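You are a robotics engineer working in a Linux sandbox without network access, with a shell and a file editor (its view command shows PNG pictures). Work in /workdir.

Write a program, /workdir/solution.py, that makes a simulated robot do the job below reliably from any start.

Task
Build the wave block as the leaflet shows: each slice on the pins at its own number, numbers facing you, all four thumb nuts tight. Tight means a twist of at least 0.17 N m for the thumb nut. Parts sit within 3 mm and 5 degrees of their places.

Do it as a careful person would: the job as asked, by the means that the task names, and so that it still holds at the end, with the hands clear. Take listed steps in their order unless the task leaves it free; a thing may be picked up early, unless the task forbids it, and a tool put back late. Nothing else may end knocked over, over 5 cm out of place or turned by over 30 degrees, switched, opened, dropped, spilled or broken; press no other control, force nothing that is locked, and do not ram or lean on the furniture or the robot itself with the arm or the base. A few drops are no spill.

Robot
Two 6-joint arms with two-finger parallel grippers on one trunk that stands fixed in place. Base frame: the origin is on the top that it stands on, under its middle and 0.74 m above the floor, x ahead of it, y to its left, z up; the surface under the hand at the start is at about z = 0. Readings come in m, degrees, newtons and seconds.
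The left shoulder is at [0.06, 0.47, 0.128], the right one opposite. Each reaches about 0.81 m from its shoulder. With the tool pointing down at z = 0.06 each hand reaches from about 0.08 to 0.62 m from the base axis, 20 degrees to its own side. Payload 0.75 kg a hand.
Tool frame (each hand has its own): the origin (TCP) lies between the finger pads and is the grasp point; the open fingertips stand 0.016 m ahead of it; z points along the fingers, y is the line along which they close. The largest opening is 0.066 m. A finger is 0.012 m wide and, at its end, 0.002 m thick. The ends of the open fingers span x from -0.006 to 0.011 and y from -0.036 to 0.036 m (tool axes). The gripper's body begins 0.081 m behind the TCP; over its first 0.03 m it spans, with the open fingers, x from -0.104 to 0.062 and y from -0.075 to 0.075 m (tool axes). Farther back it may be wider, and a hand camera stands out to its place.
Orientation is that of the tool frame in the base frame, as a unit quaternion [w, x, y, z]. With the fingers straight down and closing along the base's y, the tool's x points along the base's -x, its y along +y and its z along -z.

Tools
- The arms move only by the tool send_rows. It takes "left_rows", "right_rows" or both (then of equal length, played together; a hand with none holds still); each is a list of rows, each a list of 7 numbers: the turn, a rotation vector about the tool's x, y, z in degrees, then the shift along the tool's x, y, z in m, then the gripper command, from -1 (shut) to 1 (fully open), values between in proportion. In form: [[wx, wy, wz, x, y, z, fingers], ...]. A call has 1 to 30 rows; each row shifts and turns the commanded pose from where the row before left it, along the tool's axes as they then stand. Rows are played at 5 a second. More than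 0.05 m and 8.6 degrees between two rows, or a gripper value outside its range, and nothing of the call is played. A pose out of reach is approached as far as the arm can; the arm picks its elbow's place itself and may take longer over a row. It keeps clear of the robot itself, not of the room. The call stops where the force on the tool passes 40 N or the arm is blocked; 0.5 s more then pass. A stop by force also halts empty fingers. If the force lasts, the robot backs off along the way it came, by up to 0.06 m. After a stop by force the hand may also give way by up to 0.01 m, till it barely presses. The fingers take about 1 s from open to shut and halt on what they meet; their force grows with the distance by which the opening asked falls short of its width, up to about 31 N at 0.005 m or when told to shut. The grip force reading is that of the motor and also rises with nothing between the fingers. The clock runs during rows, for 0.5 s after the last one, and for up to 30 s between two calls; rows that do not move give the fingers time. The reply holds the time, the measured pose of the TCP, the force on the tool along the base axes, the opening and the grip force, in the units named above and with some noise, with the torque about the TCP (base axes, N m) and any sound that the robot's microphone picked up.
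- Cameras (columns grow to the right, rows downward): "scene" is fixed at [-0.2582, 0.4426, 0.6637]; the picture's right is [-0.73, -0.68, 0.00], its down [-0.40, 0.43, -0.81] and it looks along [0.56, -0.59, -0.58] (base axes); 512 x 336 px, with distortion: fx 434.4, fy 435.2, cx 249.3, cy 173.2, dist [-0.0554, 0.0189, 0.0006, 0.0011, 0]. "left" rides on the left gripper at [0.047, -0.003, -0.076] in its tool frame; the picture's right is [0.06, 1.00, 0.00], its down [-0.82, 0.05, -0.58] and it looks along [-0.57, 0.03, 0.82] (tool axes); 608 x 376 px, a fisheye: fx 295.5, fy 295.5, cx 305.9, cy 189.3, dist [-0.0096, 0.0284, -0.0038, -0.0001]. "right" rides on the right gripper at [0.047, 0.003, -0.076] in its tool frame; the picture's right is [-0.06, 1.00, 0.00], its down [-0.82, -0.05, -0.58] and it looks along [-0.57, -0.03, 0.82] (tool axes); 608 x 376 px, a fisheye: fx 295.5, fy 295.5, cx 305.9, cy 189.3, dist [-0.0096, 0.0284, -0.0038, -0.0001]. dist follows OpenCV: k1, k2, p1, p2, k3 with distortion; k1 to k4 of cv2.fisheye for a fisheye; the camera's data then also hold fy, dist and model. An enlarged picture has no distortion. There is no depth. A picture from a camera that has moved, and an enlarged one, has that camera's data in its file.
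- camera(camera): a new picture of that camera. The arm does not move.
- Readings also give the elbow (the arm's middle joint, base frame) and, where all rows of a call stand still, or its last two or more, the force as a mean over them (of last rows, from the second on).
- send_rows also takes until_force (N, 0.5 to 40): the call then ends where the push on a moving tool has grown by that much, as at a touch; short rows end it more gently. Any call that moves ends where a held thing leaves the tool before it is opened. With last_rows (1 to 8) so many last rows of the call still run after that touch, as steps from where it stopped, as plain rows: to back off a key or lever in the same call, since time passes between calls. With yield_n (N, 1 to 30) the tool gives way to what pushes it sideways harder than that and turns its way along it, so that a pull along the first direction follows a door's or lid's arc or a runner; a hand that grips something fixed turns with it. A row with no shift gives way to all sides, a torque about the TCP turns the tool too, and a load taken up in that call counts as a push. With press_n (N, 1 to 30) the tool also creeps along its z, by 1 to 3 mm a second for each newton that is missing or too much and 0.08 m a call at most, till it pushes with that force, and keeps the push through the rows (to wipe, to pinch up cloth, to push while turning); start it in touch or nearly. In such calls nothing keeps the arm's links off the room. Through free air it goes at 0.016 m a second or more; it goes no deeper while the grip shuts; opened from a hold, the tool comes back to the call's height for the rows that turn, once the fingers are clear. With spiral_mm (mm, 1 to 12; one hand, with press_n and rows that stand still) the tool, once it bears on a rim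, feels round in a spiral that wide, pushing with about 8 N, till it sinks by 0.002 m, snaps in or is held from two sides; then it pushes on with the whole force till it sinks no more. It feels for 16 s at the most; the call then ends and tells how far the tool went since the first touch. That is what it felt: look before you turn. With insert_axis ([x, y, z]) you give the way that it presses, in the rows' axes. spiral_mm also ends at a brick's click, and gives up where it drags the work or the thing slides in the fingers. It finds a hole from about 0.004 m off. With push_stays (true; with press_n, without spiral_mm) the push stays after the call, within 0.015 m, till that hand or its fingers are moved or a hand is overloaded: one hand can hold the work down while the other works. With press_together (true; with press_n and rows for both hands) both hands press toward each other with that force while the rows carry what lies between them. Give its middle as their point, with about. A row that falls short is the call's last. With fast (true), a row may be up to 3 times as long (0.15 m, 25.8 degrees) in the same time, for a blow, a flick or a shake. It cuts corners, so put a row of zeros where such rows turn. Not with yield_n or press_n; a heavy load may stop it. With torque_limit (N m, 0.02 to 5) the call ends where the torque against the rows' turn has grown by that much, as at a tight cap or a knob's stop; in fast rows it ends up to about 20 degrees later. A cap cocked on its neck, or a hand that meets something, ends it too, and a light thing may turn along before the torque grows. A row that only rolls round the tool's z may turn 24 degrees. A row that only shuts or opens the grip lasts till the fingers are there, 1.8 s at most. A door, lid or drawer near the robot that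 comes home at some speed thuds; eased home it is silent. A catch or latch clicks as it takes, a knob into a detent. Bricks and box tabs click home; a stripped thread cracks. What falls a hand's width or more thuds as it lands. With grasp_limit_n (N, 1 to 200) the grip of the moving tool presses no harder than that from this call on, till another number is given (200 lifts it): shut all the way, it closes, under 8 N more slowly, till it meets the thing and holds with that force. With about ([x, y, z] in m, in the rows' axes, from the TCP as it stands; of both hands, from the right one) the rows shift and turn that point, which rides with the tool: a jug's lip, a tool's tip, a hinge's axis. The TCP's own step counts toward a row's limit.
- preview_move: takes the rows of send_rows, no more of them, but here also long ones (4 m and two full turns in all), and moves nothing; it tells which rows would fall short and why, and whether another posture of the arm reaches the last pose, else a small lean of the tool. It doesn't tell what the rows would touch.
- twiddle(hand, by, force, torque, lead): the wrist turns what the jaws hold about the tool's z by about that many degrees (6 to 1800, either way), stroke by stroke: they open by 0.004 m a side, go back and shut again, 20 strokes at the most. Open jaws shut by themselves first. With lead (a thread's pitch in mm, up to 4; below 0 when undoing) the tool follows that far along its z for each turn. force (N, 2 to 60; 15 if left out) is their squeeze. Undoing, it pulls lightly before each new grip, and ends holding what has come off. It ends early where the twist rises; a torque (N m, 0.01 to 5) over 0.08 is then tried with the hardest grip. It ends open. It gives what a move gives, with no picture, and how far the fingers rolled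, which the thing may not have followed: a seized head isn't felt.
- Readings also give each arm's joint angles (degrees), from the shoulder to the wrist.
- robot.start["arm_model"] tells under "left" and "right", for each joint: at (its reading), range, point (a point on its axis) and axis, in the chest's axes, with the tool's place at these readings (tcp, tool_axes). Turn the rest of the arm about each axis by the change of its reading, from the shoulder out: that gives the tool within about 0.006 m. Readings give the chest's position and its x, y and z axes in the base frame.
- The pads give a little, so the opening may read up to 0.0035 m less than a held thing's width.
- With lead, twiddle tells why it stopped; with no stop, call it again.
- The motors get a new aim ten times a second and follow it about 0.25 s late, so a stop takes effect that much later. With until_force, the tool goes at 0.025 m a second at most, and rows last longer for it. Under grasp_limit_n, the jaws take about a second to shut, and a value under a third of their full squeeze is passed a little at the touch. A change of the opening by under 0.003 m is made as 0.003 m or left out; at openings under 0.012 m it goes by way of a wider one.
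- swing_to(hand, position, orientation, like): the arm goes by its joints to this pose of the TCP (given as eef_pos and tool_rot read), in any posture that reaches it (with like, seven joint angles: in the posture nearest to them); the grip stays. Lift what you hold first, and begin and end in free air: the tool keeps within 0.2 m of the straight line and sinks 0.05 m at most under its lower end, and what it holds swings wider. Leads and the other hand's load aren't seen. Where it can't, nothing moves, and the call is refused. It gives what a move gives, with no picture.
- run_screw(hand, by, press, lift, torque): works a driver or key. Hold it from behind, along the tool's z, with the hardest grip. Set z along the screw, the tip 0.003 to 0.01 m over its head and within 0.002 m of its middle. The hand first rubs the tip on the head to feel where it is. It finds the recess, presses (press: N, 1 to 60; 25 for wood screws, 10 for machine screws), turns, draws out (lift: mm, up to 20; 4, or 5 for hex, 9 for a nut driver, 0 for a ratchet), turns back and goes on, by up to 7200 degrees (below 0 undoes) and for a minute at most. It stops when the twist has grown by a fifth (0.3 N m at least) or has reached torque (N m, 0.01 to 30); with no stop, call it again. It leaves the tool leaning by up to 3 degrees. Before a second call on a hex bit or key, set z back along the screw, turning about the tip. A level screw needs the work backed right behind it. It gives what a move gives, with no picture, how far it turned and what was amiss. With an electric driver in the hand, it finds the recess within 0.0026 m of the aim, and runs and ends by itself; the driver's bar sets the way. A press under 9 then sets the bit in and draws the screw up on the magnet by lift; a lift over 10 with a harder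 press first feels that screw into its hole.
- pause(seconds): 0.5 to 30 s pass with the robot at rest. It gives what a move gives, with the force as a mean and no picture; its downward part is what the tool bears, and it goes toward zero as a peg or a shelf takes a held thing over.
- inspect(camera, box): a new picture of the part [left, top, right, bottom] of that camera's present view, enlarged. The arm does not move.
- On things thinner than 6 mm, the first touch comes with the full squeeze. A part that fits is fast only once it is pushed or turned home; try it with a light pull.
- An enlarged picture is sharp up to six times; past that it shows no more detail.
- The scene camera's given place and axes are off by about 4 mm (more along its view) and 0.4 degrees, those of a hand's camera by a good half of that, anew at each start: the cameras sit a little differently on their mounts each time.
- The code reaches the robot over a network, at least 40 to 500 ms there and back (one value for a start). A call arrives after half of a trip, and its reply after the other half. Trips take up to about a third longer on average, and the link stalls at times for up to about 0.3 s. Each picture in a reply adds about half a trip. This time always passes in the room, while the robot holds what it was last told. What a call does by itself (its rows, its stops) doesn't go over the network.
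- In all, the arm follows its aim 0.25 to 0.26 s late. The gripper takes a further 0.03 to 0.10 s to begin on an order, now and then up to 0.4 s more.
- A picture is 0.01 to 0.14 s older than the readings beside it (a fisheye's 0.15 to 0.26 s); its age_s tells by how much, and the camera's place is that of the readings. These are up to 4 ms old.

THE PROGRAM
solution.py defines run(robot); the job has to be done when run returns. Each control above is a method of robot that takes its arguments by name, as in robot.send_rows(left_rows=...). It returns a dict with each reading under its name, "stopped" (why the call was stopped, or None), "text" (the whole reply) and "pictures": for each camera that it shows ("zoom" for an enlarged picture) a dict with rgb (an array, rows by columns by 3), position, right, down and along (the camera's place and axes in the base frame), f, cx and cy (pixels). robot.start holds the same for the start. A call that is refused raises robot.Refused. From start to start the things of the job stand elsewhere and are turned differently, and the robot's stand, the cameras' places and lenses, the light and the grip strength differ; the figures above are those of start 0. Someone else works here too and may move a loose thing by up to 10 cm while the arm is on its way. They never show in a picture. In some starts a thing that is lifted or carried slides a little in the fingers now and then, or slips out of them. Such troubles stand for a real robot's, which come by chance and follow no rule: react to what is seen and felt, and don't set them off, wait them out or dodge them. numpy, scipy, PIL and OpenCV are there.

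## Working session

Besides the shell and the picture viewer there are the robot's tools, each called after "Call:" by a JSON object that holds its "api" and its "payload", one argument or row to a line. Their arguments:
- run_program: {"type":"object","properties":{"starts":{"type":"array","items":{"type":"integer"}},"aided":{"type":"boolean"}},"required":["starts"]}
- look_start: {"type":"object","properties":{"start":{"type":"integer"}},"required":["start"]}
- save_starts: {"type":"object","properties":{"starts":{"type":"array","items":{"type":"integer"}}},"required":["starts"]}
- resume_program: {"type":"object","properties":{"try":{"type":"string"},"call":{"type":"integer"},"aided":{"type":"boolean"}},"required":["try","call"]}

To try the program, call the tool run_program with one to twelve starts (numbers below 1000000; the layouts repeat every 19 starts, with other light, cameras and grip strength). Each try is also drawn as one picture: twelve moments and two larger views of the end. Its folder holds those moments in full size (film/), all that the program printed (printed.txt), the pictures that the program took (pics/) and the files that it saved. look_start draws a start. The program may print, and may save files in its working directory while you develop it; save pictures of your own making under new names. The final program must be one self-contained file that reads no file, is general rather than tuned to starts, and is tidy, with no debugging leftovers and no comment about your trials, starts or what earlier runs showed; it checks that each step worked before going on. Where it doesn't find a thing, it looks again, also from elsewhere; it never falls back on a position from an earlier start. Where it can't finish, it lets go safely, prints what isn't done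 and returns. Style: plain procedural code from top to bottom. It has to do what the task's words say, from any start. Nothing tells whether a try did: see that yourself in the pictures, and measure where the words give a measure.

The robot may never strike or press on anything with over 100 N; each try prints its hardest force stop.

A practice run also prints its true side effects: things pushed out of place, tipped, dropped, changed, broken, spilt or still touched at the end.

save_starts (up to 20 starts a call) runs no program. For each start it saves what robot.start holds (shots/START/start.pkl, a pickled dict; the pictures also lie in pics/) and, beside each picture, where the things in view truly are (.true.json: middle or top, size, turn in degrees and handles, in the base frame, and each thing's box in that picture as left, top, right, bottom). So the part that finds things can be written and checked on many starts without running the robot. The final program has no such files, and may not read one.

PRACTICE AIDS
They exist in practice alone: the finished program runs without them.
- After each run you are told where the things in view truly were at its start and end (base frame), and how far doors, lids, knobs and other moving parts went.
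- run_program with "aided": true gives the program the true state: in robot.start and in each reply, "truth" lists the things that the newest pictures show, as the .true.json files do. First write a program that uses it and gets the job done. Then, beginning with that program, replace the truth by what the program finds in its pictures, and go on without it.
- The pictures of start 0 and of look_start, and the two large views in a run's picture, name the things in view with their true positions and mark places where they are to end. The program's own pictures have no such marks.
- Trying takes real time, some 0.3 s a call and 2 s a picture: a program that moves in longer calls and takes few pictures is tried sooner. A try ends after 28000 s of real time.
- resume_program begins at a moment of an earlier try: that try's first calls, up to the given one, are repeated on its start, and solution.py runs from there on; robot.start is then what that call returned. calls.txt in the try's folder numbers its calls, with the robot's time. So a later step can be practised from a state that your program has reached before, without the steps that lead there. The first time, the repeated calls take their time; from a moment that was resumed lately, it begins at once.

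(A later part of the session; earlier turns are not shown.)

```bash
cd /workdir; cat src/89_job.py src/75_handle.py
```

```text
# ---------------------------------------------------------------- the job

def new_job(robot):
    arms = {hand: new_arm(robot.start, hand) for hand in HANDS}
    # The very tips may come nearer to what a part lies on than the rest of the hand may come to anything.
    fingers = np.minimum(skin_of(finger_solids(0.0)[2:], 0.007), [1, 1, FINGER_SECTIONS[0, 4] - 0.0025])
    job = {"robot": robot, "arms": arms, "shapes": kit_shapes(), "room": room_bodies(arms),
           "finger skin": fingers, "palm skin": skin_of([box(*limits) for limits in HAND_BOXES], 0.018),
           "plate": None, "parts": [], "fixtures": [], "views": [], "clutter": np.zeros((2, 2), np.float32)}
    take_readings(job, robot.start)
    for hand, arm in arms.items():
        picture = robot.start["pictures"][hand]
        arm["aim"], arm["camera"] = aim_for(arm, arm["joints"]), inverse(arm["read"]) @ picture_pose(picture)
        arm["lens"] = make_view(picture, arm["camera"])["lens"]
        mount_camera(arm, picture)
    return job


def look_over(job, hand, distance):
    """Take pictures of the table all round this hand, and sight the plate in each that shows it."""
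    make_way_for(job, hand)
    for x, y, yaw, lean in SURVEY[hand]:
        if not travel(job, hand, viewpoint((x, y, 0), yaw, lean, distance)):
            job["views"].append(look(job, hand))
            sight_plate(job, job["views"][-1])


def survey(job):
    """Look over the table with both hands, learn the arms' errors from the plate and find the parts.

    Returns whether both hands have seen the plate.
    """
    for distance in (0.31, 0.36):
        for hand in ("right", "left"):
            if len(job["arms"][hand]["sightings"]) < 3:
                look_over(job, hand, distance)
    if not all(arm["sightings"] for arm in job["arms"].values()):
        return False
    for view in job["views"]:
        place_view(job["arms"][view["hand"]], view)
    for hand in HANDS:
        learn_table_tone(job, hand)
    leaflet = find_leaflet(job, job["views"])
    job["fixtures"] = [new_part(job, "plate", job["plate"])] + ([leaflet] if leaflet else [])
    job["parts"] = search(job, job["views"], WORK_AREA, [], False)
    map_clutter(job, job["views"])
    note('found', {k: KIT[k]-lacking(job['parts'],k) for k in KIT}, [len(a['sightings']) for a in job['arms'].values()])
    checkpoint(job, 'survey')
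    return True


def spot_for_dragging(job, arm):
    """The roomiest spot to which the held bar can be dragged away from the pins without running into anything."""
    start, skin, bodies = levelled(arm["held"]["pose"]), load_skin(job, arm), bodies_of(resting(job))
    outward = job["plate"][:3, 1] * np.sign(carry(inverse(job["plate"]), start[:3, 3])[1])
    shifts, spots = np.arange(0, 0.16, 0.005), []
    for along in (0.0, -0.04, 0.04):
        way = [frame(shift * outward) @ start @ frame((0, along, 0)) for shift in shifts]
        tools = [spot @ inverse(arm["hold"]) for spot in way]
        room = clearances(job, tools, skin, bodies)[0]
        blocked = np.cumsum(np.diff(np.int8(room > 0), prepend=0) < 0)
        strains = np.array([strain_of(arm, tool) for tool in tools])
        spots += zip(0.02 * blocked - room + 0.02 * (shifts + abs(along)) + 0.001 * strains, way)
    note('lay down', np.array([cost for cost, _ in spots]).reshape(3, -1)[:, ::2] * 1000)
    return min(spots, key=lambda spot: spot[0])[1]


def lay_down_bar(job, keeper, other):
    """A bar that the other hand has lost drags its loose end: draw that clear of the work, and lower the bar.

    Returns whether it lies on the table; a bar that is already on a stud is left there.
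    """
    arm, bar = job["arms"][keeper], job["arms"][keeper]["held"]
    if apart(held_pose(arm), job["plate"] @ bar["bound for"])[0] < ENTRY["bar"]:
        return False
    let_go(job, [other], PICK_SLACK)
    rise(job, other, 0.06)
    pull = frame(0.03 * unit((arm["pose"] - held_pose(arm))[:3, 3] * [1, 1, 0]))
    glide(job, {keeper: pull @ arm["pose"]}, still=1)
    return is_holding(arm) and put_down(job, [keeper], spot_for_dragging(job, arm))


def give_back(job, hands, origin):
    """After a move has failed, set the part back where it was taken; returns whether the hands could do that."""
    arms = [job["arms"][hand] for hand in hands]
    if not all(arm["held"] for arm in arms):
        return False
    note('FAILED', name_of(arms[0]['held']), [(arm['gap'], arm['pose'][:3,3].round(3).tolist()) for arm in arms])
    checkpoint(job, 'failed')
    for _ in range(3):
        set_gap(job, hands, 0.0)
        if not all(is_holding(arm) for arm in arms):
            break
        if put_down(job, hands, origin):
            return True
    for keeper, other in zip(arms, arms[::-1]):
        if is_holding(keeper) and not is_holding(other) and lay_down_bar(job, keeper["hand"], other["hand"]):
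            return True
    note('LOST', job['robot'].camera(camera='scene') and 0)
    let_go(job, hands, PICK_SLACK)
    return False


def carry_out(job, plan):
    """Make a planned move, and if it fails, find out where that has left the part."""
    part, hands, way = plan["part"], list(plan["grasps"]), plan["way"]
    if way == "roll":
        roll_over(job, part, plan["grasps"], plan["goal"])
        return
    if not pick(job, part, plan["grasps"], plan["slack"]):
        note('NOT PICKED', name_of(part), part['doubtful'])
        blame(job, {hand: part["pose"] @ approach_of(grasp)["pose"] for hand, grasp in plan["grasps"].items()})
        return
    origin, place, part["bound for"] = at_rest(part), inverse(job["plate"]) @ plan["goal"], None
    if way != "seat":
        done = (slide if way == "slide" else put_down)(job, hands, plan["goal"])
    elif part["kind"] == "nut":
        done = screw_on(job, hands[0], place)
    else:
        done, part["bound for"] = seat(job, hands, place), place
    if done and way == "tip":
        part["lie"] = next_lie(part)
        part["doubtful"] = part["misread"] = part["kind"] == "slice"
    elif not done:
        blame(job, {hand: plan["goal"] @ grasp["pose"] for hand, grasp in plan["grasps"].items()})
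        if not give_back(job, hands, origin):
            part["pose"] = raised(part["pose"], min(0.0, origin[2, 3] + 0.03 - part["pose"][2, 3]))
            part["doubtful"] = part["misread"] = True
            clear_doubts(job)
            find_missing(job, [part["kind"]], part["pose"][:2, 3])


def blame(job, tools):
    """Note that the hands have failed at these poses, so that others are preferred from now on."""
    for hand, tool in tools.items():
        job["arms"][hand]["failures"].append(solve_joints(job["arms"][hand], tool))


def install(job, kind, index):
    """Fill a place on the plate with a part of its kind; returns whether that was done."""
    looked_again = False
    for _ in range(16):
        clear_doubts(job)
        if len(placed_parts(job, kind)) > index:
            checkpoint(job, '%s%d' % (kind, index))
            break
        if not parts_for(job, kind, index):
            find_missing(job, [kind], job["plate"][:2, 3])
        plan = plan_next(job, kind, index)
        if plan is not None:
            carry_out(job, plan)
        elif looked_again or not parts_for(job, kind, index):
            break
        else:
            looked_again = True
            for part in parts_for(job, kind, index):
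                part["doubtful"] = part["misread"] = True
    return len(placed_parts(job, kind)) > index


def build(job):
    """Follow the leaflet as far as that goes: the slices by their numbers, the spacers, the bars and the nuts."""
    if not survey(job):
        print("The plate with the pins is not to be seen.")
        return
    find_missing(job, KIT, job["plate"][:2, 3])
    for kind, index in [(kind, index) for kind, count in KIT.items() for index in range(count)]:
        if not install(job, kind, index):
            break
    for again in (False, True, True):
        for nut in placed_parts(job, "nut"):
            if not (again and nut["tight"]):
                go_over(job, nut)


def clear_hands(job):
    """Set down what is still held, and take both hands away from the work."""
    holding = [hand for hand, arm in job["arms"].items() if arm["held"]]
    if holding:
        give_back(job, holding, job["arms"][holding[0]]["held"]["rest"])
    for hand, arm in job["arms"].items():
        if travel(job, hand, home_of(arm)):
            rise(job, hand, 0.06)


def left_undone(job):
    missing = {kind: count - len(placed_parts(job, kind)) for kind, count in KIT.items()}
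    nuts = placed_parts(job, "nut")
    return ([f"{count} of the {kind}s not in place" for kind, count in missing.items() if count]
            + ["a nut not tight" for nut in nuts if not nut["tight"]]
            + ["a nut perhaps not all the way down" for nut in nuts if nut["doubtful"]])


def run(robot):
    job = new_job(robot)
    try:
        build(job)
    except robot.Refused as refusal:
        print("The robot refused a call:", refusal)
    clear_hands(job)
    undone = left_undone(job)
    print("Not done: " + "; ".join(undone) + "." if undone else "The wave block is built and its four nuts are tight.")


# ---------------------------------------------------------------- taking and setting down

def lookout(job, arm, tool):
    """A clear pose behind a grasp from which the camera sees what the fingers will meet, or None."""
    skin, bodies = hand_skin(job, FULL_GAP), bodies_of(resting(job))
    for back in (0.03, 0.0, 0.06):
        for height in np.arange(max(0.04 - back, 0.0), 0.2, 0.01):
            path = way_up(arm, tool, tool[2, 3] - back * tool[2, 2] + height, back)
            if path and clearances(job, [tool_at(arm, path[-1])], skin, bodies)[0][0] > TRAVEL_ROOM + 0.001:
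                return tool_at(arm, path[-1])
    return None


def refit(job, view, part):
    """Fit a loose part anew; returns how well the view bears it out, or None if it shows too little of it."""
    blockers = bodies_of(job["parts"] + job["fixtures"], part)
    guess = slid_to_ends(job, [view], part, at_rest(part), blockers)
    whole = len(visible_edges(dict(view, clear=np.ones_like(view["clear"])), part["shape"], guess, ())[0])
    fit = fit_nearby(view, part["shape"], guess, level_spread(guess, 4, 3), blockers, (9, 6, 4, 2.5, 1.5, 1.5))
    note('  refit', name_of(part), (fit['pose'][:3,3]-at_rest(part)[:3,3])*1000, yaw_of(inverse(guess)@fit['pose']), fit['support'], fit['count'], whole)
    if fit["count"] < max(25, (0.2 if part["kind"] == "bar" else 0.35) * whole):
        return None
    if fit["support"] > SEEN:
        part["pose"] = fit["pose"]
    return fit["support"]


def is_misread(job, view, part):
    """Whether this view shows another number on a slice, or shows it the other way round."""
    scores = number_scores(job, view, part["pose"], bodies_of(resting(job), part))
    note('  number', part['number'], scores[part['number'] - 1, 0], 'best', int(scores.argmax()) // 2 + 1, int(scores.argmax()) % 2, np.sort(scores.ravel())[-2:])
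    return scores.max() > max(0.6, scores[part["number"] - 1, 0] + 0.15)


def observe(job, hand, focus):
    """Look at a part and the loose ones around it; returns whether it is there as it was thought to be."""
    view = look(job, hand)
    clear_clutter(job, [view])
    for part in loose_parts(job):
        if part is not focus and apart(part["pose"], focus["pose"])[0] < 0.12:
            support = refit(job, view, part)
            part["doubtful"] |= support is not None and support < 0.6 * GONE
    support = refit(job, view, focus)
    focus["doubtful"] = support is None or support <= SEEN
    if focus["number"] and not focus["doubtful"] and is_misread(job, view, focus):
        focus["doubtful"] = focus["misread"] = True
    return not focus["doubtful"]


def reach_for(job, part, grasps, slack):
    """Bring the open fingers round a part, looking on the way; returns its pose as each hand sees it, or None."""
    arms, seen = job["arms"], {}
    for hand, grasp in grasps.items():
        arms[hand]["grip"] = grip_for(opening_for(grasp, slack) + 0.02)
        above = lookout(job, arms[hand], part["pose"] @ grasp["pose"])
        if above is None or travel(job, hand, above) or not observe(job, hand, part):
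            return None
        seen[hand], skin = part["pose"], hand_skin(job, opening_for(grasp, slack))
        if clearances(job, [part["pose"] @ grasp["pose"]], skin, bodies_of(resting(job), part))[0][0] < 0:
            note('no room any more')
            return None
    for hand, grasp in grasps.items():
        arms[hand]["grip"], part["pose"] = grip_for(opening_for(grasp, slack)), seen[hand]
        if travel(job, hand, raised(seen[hand] @ grasp["pose"], 0.0025), careful=True):
            return None
        support = refit(job, look(job, hand), part)
        part["doubtful"] = support is not None and support < GONE
        if part["doubtful"] or apart(seen[hand] @ grasp["pose"], part["pose"] @ grasp["pose"])[0] > 0.008:
            return None
        seen[hand] = part["pose"]
    tools = {hand: seen[hand] @ grasp["pose"] for hand, grasp in grasps.items()}
    settle(job, tools, 0.0015, 0.7, 3)
    return seen if all(apart(arms[hand]["pose"], tool)[0] < 0.005 for hand, tool in tools.items()) else None


def is_holding(arm):
    return arm["grasp"]["width"] - 0.006 < arm["gap"] < arm["grasp"]["width"] + 0.002


def pick(job, part, grasps, slack):
    """Take the part with each hand that has a grasp; returns whether all of them hold it."""
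    make_way_for(job, next(iter(grasps)))
    seen = reach_for(job, part, {hand: approach_of(grasp) for hand, grasp in grasps.items()}, slack)
    if not seen:
        return False
    set_gap(job, grasps, 0.0)
    for hand, grasp in grasps.items():
        slip = step_of(inverse(job["arms"][hand]["pose"]) @ seen[hand] @ grasp["pose"])
        hold = pose_of(slip * [1, 0, 1, 0, 1, 0]) @ inverse(grasp["pose"])
        job["arms"][hand].update(held=part, grasp=grasp, hold=hold)
        note('gripped', name_of(part), hand, job['arms'][hand]['gap']*1000, grasp['width']*1000, slip/spread(1,1))
    if not all(is_holding(job["arms"][hand]) for hand in grasps):
        let_go(job, grasps, slack)
        part["doubtful"] = True
    return not part["doubtful"]


def let_go(job, hands, slack):
    """Stop pressing, and open the fingers by slack."""
    arms = [job["arms"][hand] for hand in hands]
    if any(arm["force"][2] > 1.5 * BEYOND_FRICTION for arm in arms):
        play(job, {arm["hand"]: [arm["joints"]] for arm in arms}, free=False)
        note('  eased', *[arm['force'] for arm in arms])
    for arm in arms:
        arm["held"] = None
    set_gap(job, hands, opening_for(arms[0]["grasp"], slack))


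def held_pose(arm):
    return arm["pose"] @ arm["hold"]


def check_hold(job, hand, view):
    """Fit the held part in a view of its hand, as it may have slid between the pads; returns whether it was seen."""
    arm, blockers = job["arms"][hand], bodies_of(resting(job))
    hold = inverse(view["tool"]) @ slid_to_ends(job, [view], arm["held"], view["tool"] @ arm["hold"], blockers)
    pads, closing = carry(inverse(hold), PAD), np.abs(hold[1, :3])
    shape, sigma = shape_about(arm["held"]["shape"], pads), spread(3.0 - 1.5 * closing, 0.7 + 2.3 * closing)
    slides = [(x, z, angle) for z in (0, 0.007, 0.013) for x in (0, -0.005, 0.005) for angle in (0, -7, 7)]
    best = {"support": 0.0}
    for x, z, angle in slides:
        slid = frame(PAD + [x, 0, z], turn("y", angle)) @ frame(-PAD) @ hold @ frame(pads)
        fit = fit_pose([view], shape, view["tool"] @ slid, sigma, blockers, (10, 8, 6, 4, 2.5, 1.5, 1.5))
        if fit["support"] > best["support"] + 0.04:
            best = fit
        if best["support"] > 0.6:
            break
    note('  hold', *([step_of(inverse(view['tool'] @ arm['hold'] @ frame(pads)) @ best['pose'])/spread(1,1), best['support'], best['count'], (x, z, angle)] if 'pose' in best else ['unseen']))
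    if best["support"] < SEEN:
        return False
    arm["hold"] = inverse(view["tool"]) @ best["pose"] @ frame(-pads)
    arm["held"]["pose"] = held_pose(arm)
    return True


def carry_to(job, hands, goal, careful):
    """Take what one hand or both hold to a pose, over whatever is in the way; returns why not, or None."""
    arms = [job["arms"][hand] for hand in hands]
    if len(arms) == 1:
        return travel(job, arms[0]["hand"], goal @ inverse(arms[0]["hold"]), careful)
    start = blend(held_pose(arms[0]), held_pose(arms[1]), 0.5)
    way = bar_way(job, arms[0]["held"], start, goal, bodies_of(resting(job)))
    paths = {arm["hand"]: [joints_for(arm, pose @ inverse(start) @ arm["pose"], -3.0) for pose in way or ()]
             for arm in arms}
    if not way or any(joints is None for path in paths.values() for joints in path):
        return "no clear way"
    return play(job, paths, still=CALM_ROWS)


def lead(job, goals, height, pace=0.006, **options):
    """Take what the hands hold straight to this height over its goal as each hand knows it."""
    return glide(job, {hand: raised(goal, height) @ inverse(job["arms"][hand]["hold"]) for hand, goal in goals.items()},
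                 pace, **options)


def height_over(arm, goal):
    """How high the held part is over its goal, at the place where this hand grips it."""
    return arm["pose"][2, 3] - (goal @ inverse(arm["hold"]))[2, 3]


def put_down(job, hands, spot):
    """Set what the hands hold on the table; returns whether it got there."""
    part, goals = job["arms"][hands[0]]["held"], {}
    if carry_to(job, hands, raised(spot, 0.018), False):
        return False
    for hand in hands:
        check_hold(job, hand, look(job, hand))
        tips = carry(spot @ inverse(job["arms"][hand]["hold"]), hand_skin(job, job["arms"][hand]["gap"]))[:, 2].min()
        goals[hand] = raised(spot, max(0.0, 0.004 - tips))
    if lead(job, goals, 0.007, still=1) or lead(job, goals, -0.002, 0.004, free=False):
        return False
    note('put', name_of(part), (part['pose'][:3,3]-spot[:3,3])*1000, job['arms'][hands[0]]['force'])
    let_go(job, hands, PICK_SLACK)
    part["pose"], part["rest"] = lying_like(part["pose"], spot), spot
    return True


def slide(job, hands, spot):
    """Slide what the hands hold over the table to a spot; returns whether it got there."""
    part = job["arms"][hands[0]]["held"]
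    stop = lead(job, dict.fromkeys(hands, spot), 0.0, 0.005, free=False)
    let_go(job, hands, TIGHT_SLACK)
    part["pose"] = at_rest(part)
    return not stop


def roll_over(job, bar, touches, goal):
    """Press the shut fingertips on a bar that lies on its side, and draw them over its edge, so that it rolls."""
    hand, across = next(iter(touches)), (goal - bar["pose"])[:3, 3]
    arm = job["arms"][hand]
    make_way_for(job, hand)
    if reach_for(job, bar, touches, 0.0):
        note('  roll from', arm['pose'][:3,3]*1000, across*1000)
        step = [0.0] * 3 + [float(value) for value in across @ arm["aim"][:3, :3] / 22] + [arm["grip"]]
        rows = [[0.0] * 6 + [arm["grip"]]] * 4 + [step] * 22
        take_readings(job, job["robot"].send_rows(**{hand + "_rows": rows}, press_n=ROLL_FORCE))
        note('  rolled', arm['pose'][:3,3]*1000, arm['force'])
        lose_aim(arm)
        rise(job, hand, 0.06)
    bar["doubtful"] = bar["misread"] = True


# ---------------------------------------------------------------- seating

def work_shape(job):
    """The plate with the slices, spacers and bars that sit on it, as one shape."""
    shape = dict(job["shapes"]["plate"])
    for part in job["parts"]:
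        if part["place"] is not None and part["kind"] != "nut":
            own, place = part["shape"], part["place"]
            shape["points"] = np.vstack([shape["points"], carry(place, own["points"][::2])])
            shape["tangents"] = np.vstack([shape["tangents"], own["tangents"][::2] @ place[:3, :3].T])
            shape["solids"] = shape["solids"] + [solid_of(carry(place, solid["corners"])) for solid in own["solids"]]
    return shape


def local_plate(job, view):
    """The plate's pose as this view shows it, which takes out the arm's errors at this place."""
    blockers = bodies_of([part for part in job["parts"] if part["place"] is None or part["kind"] == "nut"])
    fit = fit_nearby(view, work_shape(job), job["plate"], spread((3, 3, 1.5), 0.3), blockers, (8, 6, 4, 2.5, 1.5, 1.5))
    note('  plate', step_of(inverse(job['plate'])@fit['pose'])/spread(1,1), fit['support'], fit['count'])
    return fit["pose"] if fit["support"] > 0.4 else job["plate"]


def meet_pins(job, hands, place):
    """Sight the held part and its place, and lower it till it bears on its pins or has entered them.

    Returns the pose at which it will sit as each hand sees it, or None if the hands were stopped.
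    """
    goals, entry = {}, ENTRY[job["arms"][hands[0]]["held"]["kind"]]
    for hand in hands:
        view = look(job, hand)
        check_hold(job, hand, view)
        goals[hand] = local_plate(job, view) @ place
    for height in (0.007, 0.003):
        if lead(job, goals, entry + height, still=1):
            return None
        note('  off', *[step_of(inverse(goals[h] @ inverse(job['arms'][h]['hold']) @ frame(PAD)) @ job['arms'][h]['pose'] @ frame(PAD))/spread(1,1) for h in hands])
    stop = lead(job, goals, entry - 0.0055, 0.003, free=False)
    note('  enter', *[(1000 * (height_over(job['arms'][h], goals[h]) - entry), *job['arms'][h]['force']) for h in hands])
    return None if stop else goals


def feel_down(job, hand, force, width):
    """Press down and feel round in a spiral this wide (m) till what the hand holds sinks onto its pins."""
    arm, robot = job["arms"][hand], job["robot"]
    down = [float(value) for value in -arm["aim"][2, :3]]
    reply = robot.send_rows(**{hand + "_rows": [[0.0] * 6 + [arm["grip"]]] * 3}, press_n=force,
                            spiral_mm=1000 * width, insert_axis=down)
    note('  spiral', reply['t'], reply['text'][reply['text'].find('tool went'):][:75].replace('\n',' '))
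    if not reply["stopped"]:
        # A spiral that has run out leaves the hand pushing sideways; a stop at a touch takes that push away.
        row = [0.0] * 3 + [0.002 * value for value in down] + [arm["grip"]]
        reply = robot.send_rows(**{hand + "_rows": [row] * 3}, until_force=0.5)
    take_readings(job, reply)
    lose_aim(arm)


def lower_onto(job, hands, place):
    """Lower the held slice, spacer or bar onto its pins or studs; returns whether it is seen to be down."""
    arms, goals = [job["arms"][hand] for hand in hands], meet_pins(job, hands, place)
    if not goals:
        return False
    entered = ENTRY[arms[0]["held"]["kind"]] - 0.0025
    for arm in arms:
        if height_over(arm, goals[arm["hand"]]) > entered:
            feel_down(job, arm["hand"], *((8, 0.004) if len(arms) == 1 else (6, 0.003)))
    if not all(height_over(arm, goals[arm["hand"]]) < entered and is_holding(arm) for arm in arms):
        return False
    below = {arm["hand"]: raised(held_pose(arm), -height_over(arm, goals[arm["hand"]])) for arm in arms}
    lead(job, below, -0.003, 0.005, free=False)
    note('  down', *[(1000 * height_over(job['arms'][h], goals[h]), *job['arms'][h]['force']) for h in hands])
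    for hand in hands:
        check_hold(job, hand, look(job, hand))
    return all(height_over(arm, goals[arm["hand"]]) < 0.005 and is_holding(arm) for arm in arms)


def lift_off(job, hands, place):
    """Raise the held part straight off its pins for another go; returns whether the hands still have it."""
    arms = [job["arms"][hand] for hand in hands]
    if not all(is_holding(arm) for arm in arms):
        return False
    height = (job["plate"] @ place)[2, 3] + ENTRY[arms[0]["held"]["kind"]] + 0.012
    stop = lead(job, {arm["hand"]: raised(held_pose(arm), -held_pose(arm)[2, 3]) for arm in arms}, height, still=1)
    return not stop and all(is_holding(arm) and held_pose(arm)[2, 3] > height - 0.007 for arm in arms)


def is_seated(job, view, part, place, slack=0.0035):
    """Whether the view shows the part on its place; a view from above tells its height only within slack (m)."""
    goal = local_plate(job, view) @ place
    fit = fit_pose([view], part["shape"], goal, spread(2, 2), bodies_of(job["parts"] + job["fixtures"], part))
    note('  seated', name_of(part), step_of(inverse(goal) @ fit['pose'])/spread(1,1), fit['support'], fit['count'])
    shift = fit["pose"][:3, 3] - goal[:3, 3]
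    return (fit["count"] >= 20 and fit["support"] > 0.4 and np.linalg.norm(shift[:2]) < 0.003
            and abs(shift[2]) < slack and apart(goal, fit["pose"])[1] < 4)


def seat(job, hands, place):
    """Put the held slice, spacer or bar on its place in the plate's frame; returns whether it sits there."""
    part = job["arms"][hands[0]]["held"]
    if carry_to(job, hands, over_seat(job, part, job["plate"] @ place), True):
        return False
    for _ in range(4):
        if lower_onto(job, hands, place):
            break
        if not lift_off(job, hands, place):
            return False
    else:
        return False
    let_go(job, hands, SEAT_SLACK)
    part["pose"], part["place"] = job["plate"] @ place, place
    for hand in hands:
        rise(job, hand, 0.06)
    if not all(is_seated(job, look(job, hand), part, place) for hand in hands):
        part["place"] = None
    return part["place"] is not None
```

```bash
cd /workdir; for s in 241 249 243 250; do echo "=== $s"; tail -5 runs/055_start$s/printed.txt; grep -n -E "DROP|drop|search_again|missing|below|stopped|force" runs/055_start$s/notes.txt | cut -c1-260 | head -50; done
```

```text
=== 241
Not done: 2 of the spacers not in place; 2 of the bars not in place; 4 of the nuts not in place.
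calls 1108 real 3221 cpu 654
6:[56] missing {'slice': 0, 'spacer': 0, 'bar': 0, 'nut': 0} [[ 0.26  0.36]
338:[376]   below a spacer 0.35 [-8.62  4.52 44.91  0.91 -5.93 -0.23]
341:[376] search_again [0.27 0.  ] False 4 []
342:[376] search_again [0.27 0.  ] True 4 []
344:[376] missing {'spacer': 1} [[ 0.26  0.37]
349:[384] search_again [0.26 0.37] False 4 []
350:[384] search_again [0.26 0.37] True 4 []
352:[392] search_again [0.26 0.43] False 4 []
353:[392] search_again [0.26 0.43] True 4 []
355:[401] search_again [0.63 0.45] False 4 []
356:[401] search_again [0.63 0.45] True 4 []
358:[410] search_again [0.67 0.41] False 4 []
359:[410] search_again [0.67 0.41] True 4 []
362:[418] search_again [0.28 0.08] False 4 []
363:[418] search_again [0.28 0.08] True 4 []
367:[427] search_again [ 0.28 -0.1 ] False 4 []
368:[427] search_again [ 0.28 -0.1 ] True 4 []
373:[436] search_again [0.1  0.08] False 4 []
374:[436] search_again [0.1  0.08] True 4 [('a spacer', 0, [0.352, 0.328], 0.61)]
377:[445] search_again [0.35 0.33] False 4 []
378:[445] search_again [0.35 0.33] True 4 [('a spacer', 0, [0.307, 0.545], 0.62)]
381:[453] search_again [0.31 0.55] False 4 []
382:[453] search_again [0.31 0.55] True 4 []
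385:[461] search_again [0.46 0.08] False 4 []
386:[461] search_again [0.46 0.08] True 4 []
390:[470] search_again [ 0.1 -0.1] False 4 []
391:[470] search_again [ 0.1 -0.1] True 4 []
394:[478] search_again [ 0.46 -0.1 ] False 4 []
395:[478] search_again [ 0.46 -0.1 ] True 4 []
398:[487] search_again [0.28 0.26] False 4 []
399:[487] search_again [0.28 0.26] True 4 []
402:[496] search_again [ 0.28 -0.28] False 4 []
403:[496] search_again [ 0.28 -0.28] True 4 []
406:[505] search_again [0.1  0.26] False 4 []
407:[505] search_again [0.1  0.26] True 4 []
409:[513] search_again [0.46 0.26] False 4 []
410:[513] search_again [0.46 0.26] True 4 []
413:[522] search_again [ 0.1  -0.28] False 4 []
414:[522] search_again [ 0.1  -0.28] True 4 []
417:[530] search_again [ 0.46 -0.28] False 4 []
418:[530] search_again [ 0.46 -0.28] True 4 []
421:[538] search_again [ 0.28 -0.46] False 4 []
422:[538] search_again [ 0.28 -0.46] True 4 []
425:[538] search_again [ 0.1  -0.46] False 0 []
426:[538] search_again [ 0.1  -0.46] True 0 []
428:[546] search_again [ 0.46 -0.46] False 4 []
429:[546] search_again [ 0.46 -0.46] True 4 []
726:[865] stopped: stopped in row 3 (left hand): it sank and bears again, or is held from two sides; the commanded pose is now the measured one
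776:[918] stopped: stopped in row 3 (left hand): it sank and bears again, or is held from two sides; the commanded pose is now the measured one
846:[992] stopped: stopped in row 2 (left hand): the force on the tool changed by as much as was asked; the commanded pose now lies on the row's line, as far along as th
=== 249
Not done: 1 of the spacers not in place; 2 of the bars not in place; 4 of the nuts not in place.
calls 840 real 3001 cpu 694
6:[56] missing {'slice': 0, 'spacer': 0, 'bar': 0, 'nut': 0} [[ 0.26  0.36]
81:[124] stopped: stopped in row 2 (right hand): the force on the tool changed by as much as was asked; the commanded pose now lies on the row's line, as far along as t
352:[394]   below a spacer 0.28 [-20.04 -37.36  23.43   1.92 -25.42 -21.67]
355:[394] search_again [ 0.32 -0.  ] False 4 []
356:[394] search_again [ 0.32 -0.  ] True 4 []
359:[394] missing {'spacer': 1} [[ 0.26  0.37]
363:[403] search_again [0.26 0.37] False 4 []
364:[403] search_again [0.26 0.37] True 4 []
366:[411] search_again [0.26 0.43] False 4 []
367:[411] search_again [0.26 0.43] True 4 []
369:[419] search_again [0.67 0.42] False 4 []
370:[419] search_again [0.67 0.42] True 4 []
372:[429] search_again [ 0.67 -0.59] False 4 []
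373:[429] search_again [ 0.67 -0.59] True 4 []
376:[438] search_again [0.28 0.08] False 4 []
377:[438] search_again [0.28 0.08] True 4 []
381:[447] search_again [ 0.28 -0.1 ] False 4 []
382:[447] search_again [ 0.28 -0.1 ] True 4 []
386:[456] search_again [0.46 0.08] False 4 []
387:[456] search_again [0.46 0.08] True 4 []
391:[465] search_again [ 0.46 -0.1 ] False 4 []
392:[465] search_again [ 0.46 -0.1 ] True 4 []
398:[476] search_again [0.1  0.08] False 4 []
399:[476] search_again [0.1  0.08] True 4 []
402:[485] search_again [ 0.1 -0.1] False 4 []
403:[485] search_again [ 0.1 -0.1] True 4 []
405:[494] search_again [0.28 0.26] False 4 []
406:[494] search_again [0.28 0.26] True 4 []
408:[503] search_again [ 0.28 -0.28] False 4 []
409:[503] search_again [ 0.28 -0.28] True 4 []
411:[512] search_again [0.46 0.26] False 4 []
412:[512] search_again [0.46 0.26] True 4 []
415:[521] search_again [ 0.46 -0.28] False 4 []
416:[521] search_again [ 0.46 -0.28] True 4 []
418:[530] search_again [0.1  0.26] False 4 []
419:[530] search_again [0.1  0.26] True 4 []
422:[539] search_again [ 0.1  -0.28] False 4 []
423:[539] search_again [ 0.1  -0.28] True 4 []
426:[548] search_again [ 0.28 -0.46] False 4 []
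427:[548] search_again [ 0.28 -0.46] True 4 []
429:[556] search_again [ 0.46 -0.46] False 4 []
430:[556] search_again [ 0.46 -0.46] True 4 []
434:[556] search_again [ 0.1  -0.46] False 0 []
435:[556] search_again [ 0.1  -0.46] True 0 []
458:[577] missing {'spacer': 1} [[ 0.26  0.43]
461:[586] search_again [0.26 0.43] False 4 []
462:[586] search_again [0.26 0.43] True 4 []
465:[595] search_again [ 0.67 -0.59] False 4 []
466:[595] search_again [ 0.67 -0.59] True 4 []
468:[605] search_again [0.67 0.43] False 4 []
=== 243
Not done: 2 of the nuts not in place.
calls 1149 real 3690 cpu 1015
6:[56] missing {'slice': 0, 'spacer': 0, 'bar': 0, 'nut': 0} [[ 0.26  0.36]
236:[273] stopped: stopped in row 2 (right hand): the force on the tool changed by as much as was asked; the commanded pose now lies on the row's line, as far along as t
332:[374] search_again [ 0.46 -0.09] False 4 [('a spacer', 0, [0.459, -0.083], 0.94)]
336:[374] missing {'spacer': 0} [[ 0.26  0.37]
375:[416] search_again [ 0.47 -0.27] False 4 [('a spacer', 0, [0.47, -0.272], 0.93)]
378:[416] missing {'spacer': 0} [[ 0.67 -0.59]
476:[520] search_again [0.14 0.02] False 4 [('a nut', 0, [0.141, 0.021], 0.79)]
478:[520] missing {'nut': 0} [[ 0.26  0.37]
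534:[573] stopped: stopped in row 6 (left hand): the torque grew by the amount asked; the commanded pose is now the measured one
559:[606] search_again [ 0.31 -0.3 ] False 4 []
560:[606] search_again [ 0.31 -0.3 ] True 4 []
562:[606] missing {'nut': 1} [[ 0.67 -0.59]
566:[614] search_again [ 0.67 -0.59] False 4 []
567:[614] search_again [ 0.67 -0.59] True 4 []
569:[623] search_again [0.26 0.37] False 4 []
570:[623] search_again [0.26 0.37] True 4 [('a nut', 1, [0.449, 0.362], 0.62)]
573:[631] search_again [0.45 0.36] False 4 []
574:[631] search_again [0.45 0.36] True 4 []
576:[639] search_again [0.26 0.43] False 4 [('a nut', 1, [0.354, 0.307], 0.76)]
704:[769] stopped: stopped in row 4 (right hand): the torque grew by the amount asked; the commanded pose is now the measured one
750:[819] search_again [ 0.26 -0.05] False 4 []
751:[819] search_again [ 0.26 -0.05] True 4 []
753:[819] missing {'nut': 1} [[ 0.26  0.43]
756:[828] search_again [0.26 0.43] False 4 []
757:[828] search_again [0.26 0.43] True 4 []
759:[837] search_again [0.67 0.42] False 4 []
760:[837] search_again [0.67 0.42] True 4 []
762:[846] search_again [ 0.67 -0.59] False 4 []
763:[846] search_again [ 0.67 -0.59] True 4 []
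765:[854] search_again [ 0.28 -0.1 ] False 4 []
766:[854] search_again [ 0.28 -0.1 ] True 4 []
768:[863] search_again [0.28 0.08] False 4 []
769:[863] search_again [0.28 0.08] True 4 []
771:[872] search_again [ 0.1 -0.1] False 4 []
772:[872] search_again [ 0.1 -0.1] True 4 []
775:[880] search_again [ 0.46 -0.1 ] False 4 []
776:[880] search_again [ 0.46 -0.1 ] True 4 []
778:[890] search_again [0.1  0.08] False 4 []
779:[890] search_again [0.1  0.08] True 4 []
781:[899] search_again [ 0.28 -0.28] False 4 []
782:[899] search_again [ 0.28 -0.28] True 4 []
784:[908] search_again [0.46 0.08] False 4 []
785:[908] search_again [0.46 0.08] True 4 []
787:[917] search_again [ 0.1  -0.28] False 4 []
788:[917] search_again [ 0.1  -0.28] True 4 [('a nut', 0, [0.347, -0.262], 0.67)]
791:[925] search_again [ 0.35 -0.26] False 4 []
792:[925] search_again [ 0.35 -0.26] True 4 []
794:[933] search_again [ 0.46 -0.28] False 4 []
795:[933] search_again [ 0.46 -0.28] True 4 []
798:[942] search_again [0.28 0.26] False 4 []
=== 250
Not done: 1 of the nuts not in place.
calls 1220 real 2981 cpu 303
6:[56] missing {'slice': 1, 'spacer': 0, 'bar': 0, 'nut': 0} [[ 0.42 -0.48]
16:[65] search_again [ 0.42 -0.48] False 4 [('slice 3', 0, [0.419, -0.484], 0.62)]
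37:[81] stopped: stopped in row 3 (right hand): it sank and bears again, or is held from two sides; the commanded pose is now the measured one
349:[386] stopped: stopped in row 2 (right hand): the force on the tool changed by as much as was asked; the commanded pose now lies on the row's line, as far along as t
371:[413] search_again [ 0.47 -0.06] False 4 [('a spacer', 0, [0.466, -0.063], 0.8)]
375:[413] missing {'spacer': 0} [[ 0.25  0.37]
418:[458] search_again [ 0.42 -0.22] False 4 [('a spacer', 0, [0.469, -0.217], 0.8)]
422:[458] missing {'spacer': 0} [[ 0.67 -0.59]
530:[572] search_again [0.32 0.34] False 4 [('a nut', 0, [0.316, 0.343], 0.78)]
532:[572] missing {'nut': 0} [[ 0.25  0.37]
572:[613] stopped: stopped in row 2 (right hand): the force on the tool changed by as much as was asked; the commanded pose now lies on the row's line, as far along as t
583:[627] stopped: stopped in row 2 (right hand): the force on the tool changed by as much as was asked; the commanded pose now lies on the row's line, as far along as t
608:[656] stopped: stopped in row 3 (right hand): it sank and bears again, or is held from two sides; the commanded pose is now the measured one
652:[707] stopped: stopped in row 4 (right hand): the torque grew by the amount asked; the commanded pose is now the measured one
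686:[746] search_again [ 0.33 -0.36] False 4 [('a nut', 2, [0.322, -0.399], 0.71)]
688:[746] missing {'nut': 0} [[ 0.67 -0.59]
837:[897] stopped: stopped in row 4 (right hand): the torque grew by the amount asked; the commanded pose is now the measured one
870:[935] search_again [ 0.18 -0.  ] False 4 [('a nut', 1, [0.155, -0.001], 0.8)]
872:[935] missing {'nut': 0} [[ 0.25  0.37]
898:[961] stopped: stopped in row 8 (right hand): the held thing left the tool; the commanded pose is now the measured one
904:[975] search_again [0.14 0.02] False 4 [('a nut', 0, [0.13, 0.018], 0.76)]
906:[975] missing {'nut': 0} [[ 0.25  0.37]
938:[1003] stopped: stopped in row 3 (right hand): it sank and bears again, or is held from two sides; the commanded pose is now the measured one
957:[1032] search_again [0.3 0. ] False 4 []
958:[1032] search_again [0.3 0. ] True 4 []
960:[1032] missing {'nut': 1} [[ 0.25  0.37]
966:[1041] search_again [0.25 0.37] False 4 []
967:[1041] search_again [0.25 0.37] True 4 []
970:[1049] search_again [0.25 0.43] False 4 []
971:[1049] search_again [0.25 0.43] True 4 []
973:[1058] search_again [0.62 0.45] False 4 []
974:[1058] search_again [0.62 0.45] True 4 []
976:[1066] search_again [0.68 0.42] False 4 []
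977:[1066] search_again [0.68 0.42] True 4 []
979:[1075] search_again [0.28 0.08] False 4 []
980:[1075] search_again [0.28 0.08] True 4 [('a nut', 1, [0.493, 0.04], 0.67)]
983:[1084] search_again [0.49 0.04] False 4 [('a nut', 1, [0.491, 0.042], 0.77)]
1081:[1193] stopped: stopped in row 4 (right hand): the torque grew by the amount asked; the commanded pose is now the measured one
1103:[1218] search_again [0.32 0.34] False 4 [('a nut', 0, [0.316, 0.343], 0.76)]
```

```bash
cd /workdir; cat x21.py; cat t77.py; cat t75.py | head -40; sed -n 145,182p src/60_find.py; ls runs/055_start240 | head -40
```

```text
_carry_to=carry_to; _INJ=set(); INJECT_KINDS=('spacer','nut')
def wanted(job, part):
    return (part['kind'], len(placed_parts(job, part['kind']))) if part['kind'] in INJECT_KINDS else None
def carry_to(job, hands, goal, careful):
    """practice only: the hand opens somewhere on its way"""
    arm=job['arms'][hands[0]]; part=arm['held']; key=wanted(job, part)
    if len(hands)==1 and key and key not in _INJ:
        route=find_route(job, arm, goal@inverse(arm['hold']))
        if route:
            _INJ.add(key)
            rng=np.random.default_rng(int(abs(job['plate'][0,3]*1e7))+len(_INJ))
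            path=route[0]+route[1]+route[2]; k=int(rng.integers(1,len(path)+1))
            stop=play(job,{hands[0]:path[:k]},still=1)
            if stop: return stop
            note('INJECT slip',key,hands[0],k,len(path),held_pose(arm)[:3,3]*1000,carry(inverse(job['plate']),held_pose(arm)[:3,3])*1000)
            set_gap(job,hands,min(arm['grasp']['width']+0.008,FULL_GAP)); set_gap(job,hands,0.0)
            return 'slipped'
    return _carry_to(job,hands,goal,careful)
def go_over(job, nut): pass
exec(open('t75.py').read().split("if __name__")[0])
for d,ns in (('042',(482,484,486,489)),('044',(487,489,491,493)),('045',(542,544,546,548))):
    job=pickle.load(open('runs/044_start249/job_lost_3.pkl','rb')); job['views']=[]; job['shapes']=kit_shapes()
    for p in job['parts']: p['on side']=False
    for a in job['arms'].values(): part=a['held']; a['held']=None
    part['pose']=raised(part['pose'],0.03-part['pose'][2,3]); part['doubtful']=part['misread']=True
    views=[view_from(job,'runs/%s_start249/pics/%d_right.png'%(d,n)) for n in ns]
    t=time.time(); search_again(job, part['pose'][:2,3], views); print(time.time()-t)
    print([(name_of(p), p['pose'][:3,3].round(4).tolist(), yaw_of(p['pose']), p['doubtful'], p['on side']) for p in loose_parts(job,'bar')])
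    t=time.time(); plan=plan_next(job,'bar',0); print(time.time()-t)
exec(open('dev.py').read())
def view_from(job, path):
    hand='left' if 'left' in path else 'right'; arm=job['arms'][hand]
    p=json.load(open(path.replace('.png','.json'))); p['rgb']=cv2.imread(path)[...,::-1]
    arm['read']=picture_pose(p)@inverse(arm['camera']); arm['joints']=solve_joints(arm,arm['read']); arm['pose']=tool_at(arm,arm['joints']); arm['gap']=FULL_GAP
    return mask_fingers(hand_view(arm,p))
if __name__=='__main__':
    job=pickle.load(open('runs/044_start249/job_lost_3.pkl','rb')); job['views']=[]
    for a in job['arms'].values(): part=a['held']; a['held']=None
    part['pose']=raised(part['pose'],0.03-part['pose'][2,3]); part['doubtful']=part['misread']=True
    views=[view_from(job,'runs/042_start249/pics/%d_right.png'%n) for n in (482,484,486,489)]
    t=time.time(); search_again(job, part['pose'][:2,3], views); print(time.time()-t)
    print([(name_of(p), p['pose'][:3,3].round(4).tolist(), yaw_of(p['pose']), p['doubtful']) for p in loose_parts(job,'bar')])
    mont([draw(v,[(p['shape'],p['pose']) for p in loose_parts(job,'bar')]) for v in views],'v.png',2)
    t=time.time(); plan=plan_next(job,'bar',0); print(time.time()-t)


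def number_scores(job, view, pose, blockers):
    """How well the top of a slice at this pose matches each number, as it stands and turned round."""
    scores = np.zeros((12, 2))
    grid = level_grid(-0.0075, 0.008, -0.0205, 0.021, 0, 0.001)
    for number in range(1, 13):
        grid[..., 2] = np.interp(grid[..., 0] / SLICE_HALF_THICKNESS, (-1, 1), WAVE[number - 1:number + 1])
        pattern = number_pattern(number)
        for flip in (0, 1):
            points = carry(pose @ upright(0, 0, 0, 180 * flip), grid)
            pixels = pixels_of(view, points)
            seen = sample(view["clear"], pixels, True) > 0
            if seen[:, :18].mean() < 0.7 or hidden(points[8, 4:14:3], view["pose"][:3, 3], blockers).any():
                continue
            tones = tones_of(sample(view["image"], pixels)[seen]) - job["arms"][view["hand"]]["table tone"]
            match = np.corrcoef(tones[:, 2] + 1e-6 * pattern[seen], pattern[seen])[0, 1]
            scores[number - 1, flip] = match - 2 * max(abs(np.median(tones[:, 0]) - SLICE_WARMTH[number % 3]) - 0.06, 0)
    return scores


def new_part(job, kind, pose, number=None, lie=0):
    """A thing at a pose; lie tells in which of its kind's ways it lies, 0 for upright."""
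    return {"kind": kind, "number": number, "shape": job["shapes"][number or kind], "pose": pose, "lie": lie,
            "rest": pose, "place": None, "bound for": None, "doubtful": False, "misread": False, "on side": False}


def laid_part(job, kind, lie, spot):
    """A part as it would lie on a spot of the table."""
    return new_part(job, kind, spot @ rest_of(job["shapes"][kind], LIES[kind][lie][0]), lie=lie)


def next_lie(part):
    return LIES[part["kind"]][part["lie"]][1]


def at_rest(part):
    return lying_like(part["pose"], part["rest"])
calls.txt
film
film.png
job_again_397.pkl
job_again_402.pkl
job_again_410.pkl
job_again_466.pkl
job_again_486.pkl
job_again_491.pkl
job_again_501.pkl
job_again_511.pkl
job_again_520.pkl
job_again_528.pkl
job_again_536.pkl
job_again_544.pkl
job_again_552.pkl
job_again_641.pkl
job_again_646.pkl
job_again_656.pkl
job_again_664.pkl
job_again_676.pkl
job_again_688.pkl
job_again_699.pkl
job_again_711.pkl
job_again_735.pkl
job_again_755.pkl
job_again_757.pkl
job_again_761.pkl
job_again_774.pkl
job_again_779.pkl
job_again_783.pkl
job_again_795.pkl
job_again_800.pkl
job_again_812.pkl
job_failed_385.pkl
job_failed_475.pkl
job_failed_595.pkl
job_failed_723.pkl
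job_failed_747.pkl
job_slice0_75.pkl
```

```bash
cd /workdir; for s in 240 242 247 241 249; do echo "=== $s"; grep -n -B3 -A8 -m1 -E "FAILED" runs/055_start$s/notes.txt | cut -c1-200; ls runs/055_start$s/*.pkl | grep again | head -5; done
```

```text
=== 240
351-[381]    settle 1 [-0.02 -0.05 -0.39] 0.15
352-[382] gripped a spacer left 20.90 21.80 [ 0.15 -0.24 -0.42  0.17  0.04 -0.08]
353-[383] INJECT slip ['spacer' '0'] left 6 15 [399.09 -65.48  80.35] [-79.93 127.64  80.35]
354:[385] FAILED a spacer [(0.0, [0.376, -0.048, 0.109])]
355-[385] checkpoint failed
356-[387] LOST 0
357-[397]   again a spacer 0.14 4 [ -0.96  -0.26 -30.  ]
358-[397]   again a bar 0.88 4 [-0.21  1.15 -0.05]
359-[397]   again a bar 0.93 4 [-0.42 -0.11  0.38]
360-[397] search_again [ 0.4  -0.07] False 4 []
361-[397] search_again [ 0.4  -0.07] True 4 []
362-[397]   holes [ 0.4  -0.12 -0.  ] [(0.74, 28), (0.92, 14), (0.9, 14), (0.68, 14)]
runs/055_start240/job_again_397.pkl
runs/055_start240/job_again_402.pkl
runs/055_start240/job_again_410.pkl
runs/055_start240/job_again_466.pkl
runs/055_start240/job_again_486.pkl
=== 242
320-[361]    settle 1 [-0.77  0.95  0.42] 0.23
321-[362] gripped a spacer right 20.90 21.80 [ 0.77 -1.06  0.21  0.14  0.18 -0.02]
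322-[363] stopped: stopped in row 6 (right hand): the held thing left the tool; the commanded pose is now the measured one
323:[363] FAILED a spacer [(0.0, [0.406, -0.06, 0.076])]
324-[363] checkpoint failed
325-[365] LOST 0
326-[376]   again a spacer 0.91 3 [ 1.17 -0.77 -0.3 ]
327-[376]   again a spacer 0.11 4 [ -1.53   1.24 -29.91]
328-[376]   again a bar 0.95 4 [-0.13 -0.41  1.11]
329-[376]   again a bar 0.94 4 [ 0.8   0.22 -0.14]
330-[376] search_again [ 0.42 -0.04] False 4 [('a spacer', 0, [0.457, -0.065], 0.92)]
331-[376]   holes [ 0.35 -0.15 -0.  ] [(0.84, 28), (0.9, 14), (0.77, 14), (0.89, 14)]
runs/055_start242/job_again_376.pkl
runs/055_start242/job_again_434.pkl
runs/055_start242/job_again_443.pkl
runs/055_start242/job_again_452.pkl
runs/055_start242/job_again_460.pkl
=== 247
364-[391]    settle 3 [ 0.1  -0.87 -1.69] 0.19
365-[392] gripped a spacer right 21.10 21.80 [ 1.39 -0.31 -1.68  0.01  0.04  0.17]
366-[393] INJECT slip ['spacer' '0'] right 10 13 [157.68  95.27  37.94] [-241.82  -67.19   37.94]
367:[395] FAILED a spacer [(0.0, [0.181, 0.079, 0.055])]
368-[395] checkpoint failed
369-[397] LOST 0
370-[407]   again a spacer 0.84 4 [ -1.52   2.05 -28.89]
371-[407]   again a nut 0.72 2 [ 0.54 -1.07 -0.04]
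372-[407]   again a nut 0.68 4 [-0.05 -1.79  0.66]
373-[407] search_again [0.16 0.1 ] False 4 [('a spacer', 0, [0.157, 0.098], 0.83)]
374-[407] checkpoint again
375-[407] missing {'spacer': 0} [[0.21 0.43]]
runs/055_start247/job_again_407.pkl
runs/055_start247/job_again_453.pkl
runs/055_start247/job_again_463.pkl
runs/055_start247/job_again_472.pkl
runs/055_start247/job_again_480.pkl
=== 241
332-[360]    settle 1 [-0.49  0.54  0.39] 0.26
333-[361] gripped a spacer right 20.90 21.80 [-0.48 -0.47 -0.77  0.18 -0.04 -0.15]
334-[362] INJECT slip ['spacer' '0'] right 17 19 [274.27   3.38  90.35] [-149.3     0.66   90.35]
335:[364] FAILED a spacer [(0.0, [0.242, 0.003, 0.111])]
336-[364] checkpoint failed
337-[366] LOST 0
338-[376]   below a spacer 0.35 [-8.62  4.52 44.91  0.91 -5.93 -0.23]
339-[376]   again a spacer 0.26 4 [ -1.06   0.62 -29.25]
340-[376]   again a nut 0.83 2 [ 0.68 -0.6  -0.29]
341-[376] search_again [0.27 0.  ] False 4 []
342-[376] search_again [0.27 0.  ] True 4 []
343-[376] checkpoint again
runs/055_start241/job_again_1087.pkl
runs/055_start241/job_again_1096.pkl
runs/055_start241/job_again_1104.pkl
runs/055_start241/job_again_376.pkl
runs/055_start241/job_again_384.pkl
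=== 249
346-[378]    settle 1 [0.82 0.28 0.5 ] 0.34
347-[379] gripped a spacer left 20.90 21.80 [ 0.96 -1.2   0.6   0.25  0.23  0.1 ]
348-[380] INJECT slip ['spacer' '0'] left 14 19 [316.19  -6.17  95.45] [-138.58   39.11   95.45]
349:[382] FAILED a spacer [(0.0, [0.288, 0.002, 0.123])]
350-[382] checkpoint failed
351-[384] LOST 0
352-[394]   below a spacer 0.28 [-20.04 -37.36  23.43   1.92 -25.42 -21.67]
353-[394]   again a spacer 0.14 4 [  1.48  -1.69 -29.9 ]
354-[394]   again a bar 0.89 4 [ 1.03 -0.3   0.98]
355-[394] search_again [ 0.32 -0.  ] False 4 []
356-[394] search_again [ 0.32 -0.  ] True 4 []
357-[394]   holes [ 0.37 -0.13  0.  ] [(0.74, 28), (0.82, 28), (0.96, 14), (0.95, 14)]
runs/055_start249/job_again_394.pkl
runs/055_start249/job_again_403.pkl
runs/055_start249/job_again_411.pkl
runs/055_start249/job_again_419.pkl
runs/055_start249/job_again_429.pkl
```

```bash
cd /workdir; grep -n -E "INJECT|FAILED|search_again" runs/055_start242/notes.txt | sed -n 1,8p | cut -c1-200; grep -n -E "INJECT|FAILED|search_again" runs/055_start247/notes.txt | sed -n 1,8p | cut -c1-200
f(){ ls runs/055_start$1/pics/* | grep png | awk -F/ -v a=$2 -v b=$3 '{n=$NF; sub(/_.*/,"",n); if (n+0>=a && n+0<=b) print $0}'; }
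f 240 386 397; f 241 365 376; f 249 383 394; f 242 422 434; f 247 440 453
```

```text
323:[363] FAILED a spacer [(0.0, [0.406, -0.06, 0.076])]
330:[376] search_again [ 0.42 -0.04] False 4 [('a spacer', 0, [0.457, -0.065], 0.92)]
378:[421] INJECT slip ['spacer' '1'] right 16 26 [ 332.59 -250.3   122.53] [105.85  56.32 122.53]
379:[423] FAILED a spacer [(0.0, [0.359, -0.272, 0.151])]
385:[434] search_again [ 0.33 -0.25] False 4 []
386:[434] search_again [ 0.33 -0.25] True 4 []
394:[443] search_again [ 0.67 -0.59] False 4 []
395:[443] search_again [ 0.67 -0.59] True 4 []
366:[393] INJECT slip ['spacer' '0'] right 10 13 [157.68  95.27  37.94] [-241.82  -67.19   37.94]
367:[395] FAILED a spacer [(0.0, [0.181, 0.079, 0.055])]
373:[407] search_again [0.16 0.1 ] False 4 [('a spacer', 0, [0.157, 0.098], 0.83)]
407:[440] INJECT slip ['spacer' '1'] right 17 21 [ 224.61 -296.12  134.84] [149.2    1.88 134.84]
408:[442] FAILED a spacer [(0.0, [0.264, -0.297, 0.154])]
415:[453] search_again [ 0.22 -0.3 ] False 4 []
416:[453] search_again [ 0.22 -0.3 ] True 4 []
420:[463] search_again [0.21 0.43] False 4 []
runs/055_start240/pics/387_right.png
runs/055_start240/pics/393_right.png
runs/055_start240/pics/397_right.png
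runs/055_start241/pics/365_right.png
runs/055_start241/pics/370_right.png
runs/055_start241/pics/373_right.png
runs/055_start241/pics/375_right.png
runs/055_start249/pics/386_right.png
runs/055_start249/pics/392_right.png
runs/055_start242/pics/423_right.png
runs/055_start242/pics/428_right.png
runs/055_start247/pics/441_scene.png
runs/055_start247/pics/445_left.png
runs/055_start247/pics/447_left.png
runs/055_start247/pics/449_left.png
runs/055_start247/pics/451_left.png
```

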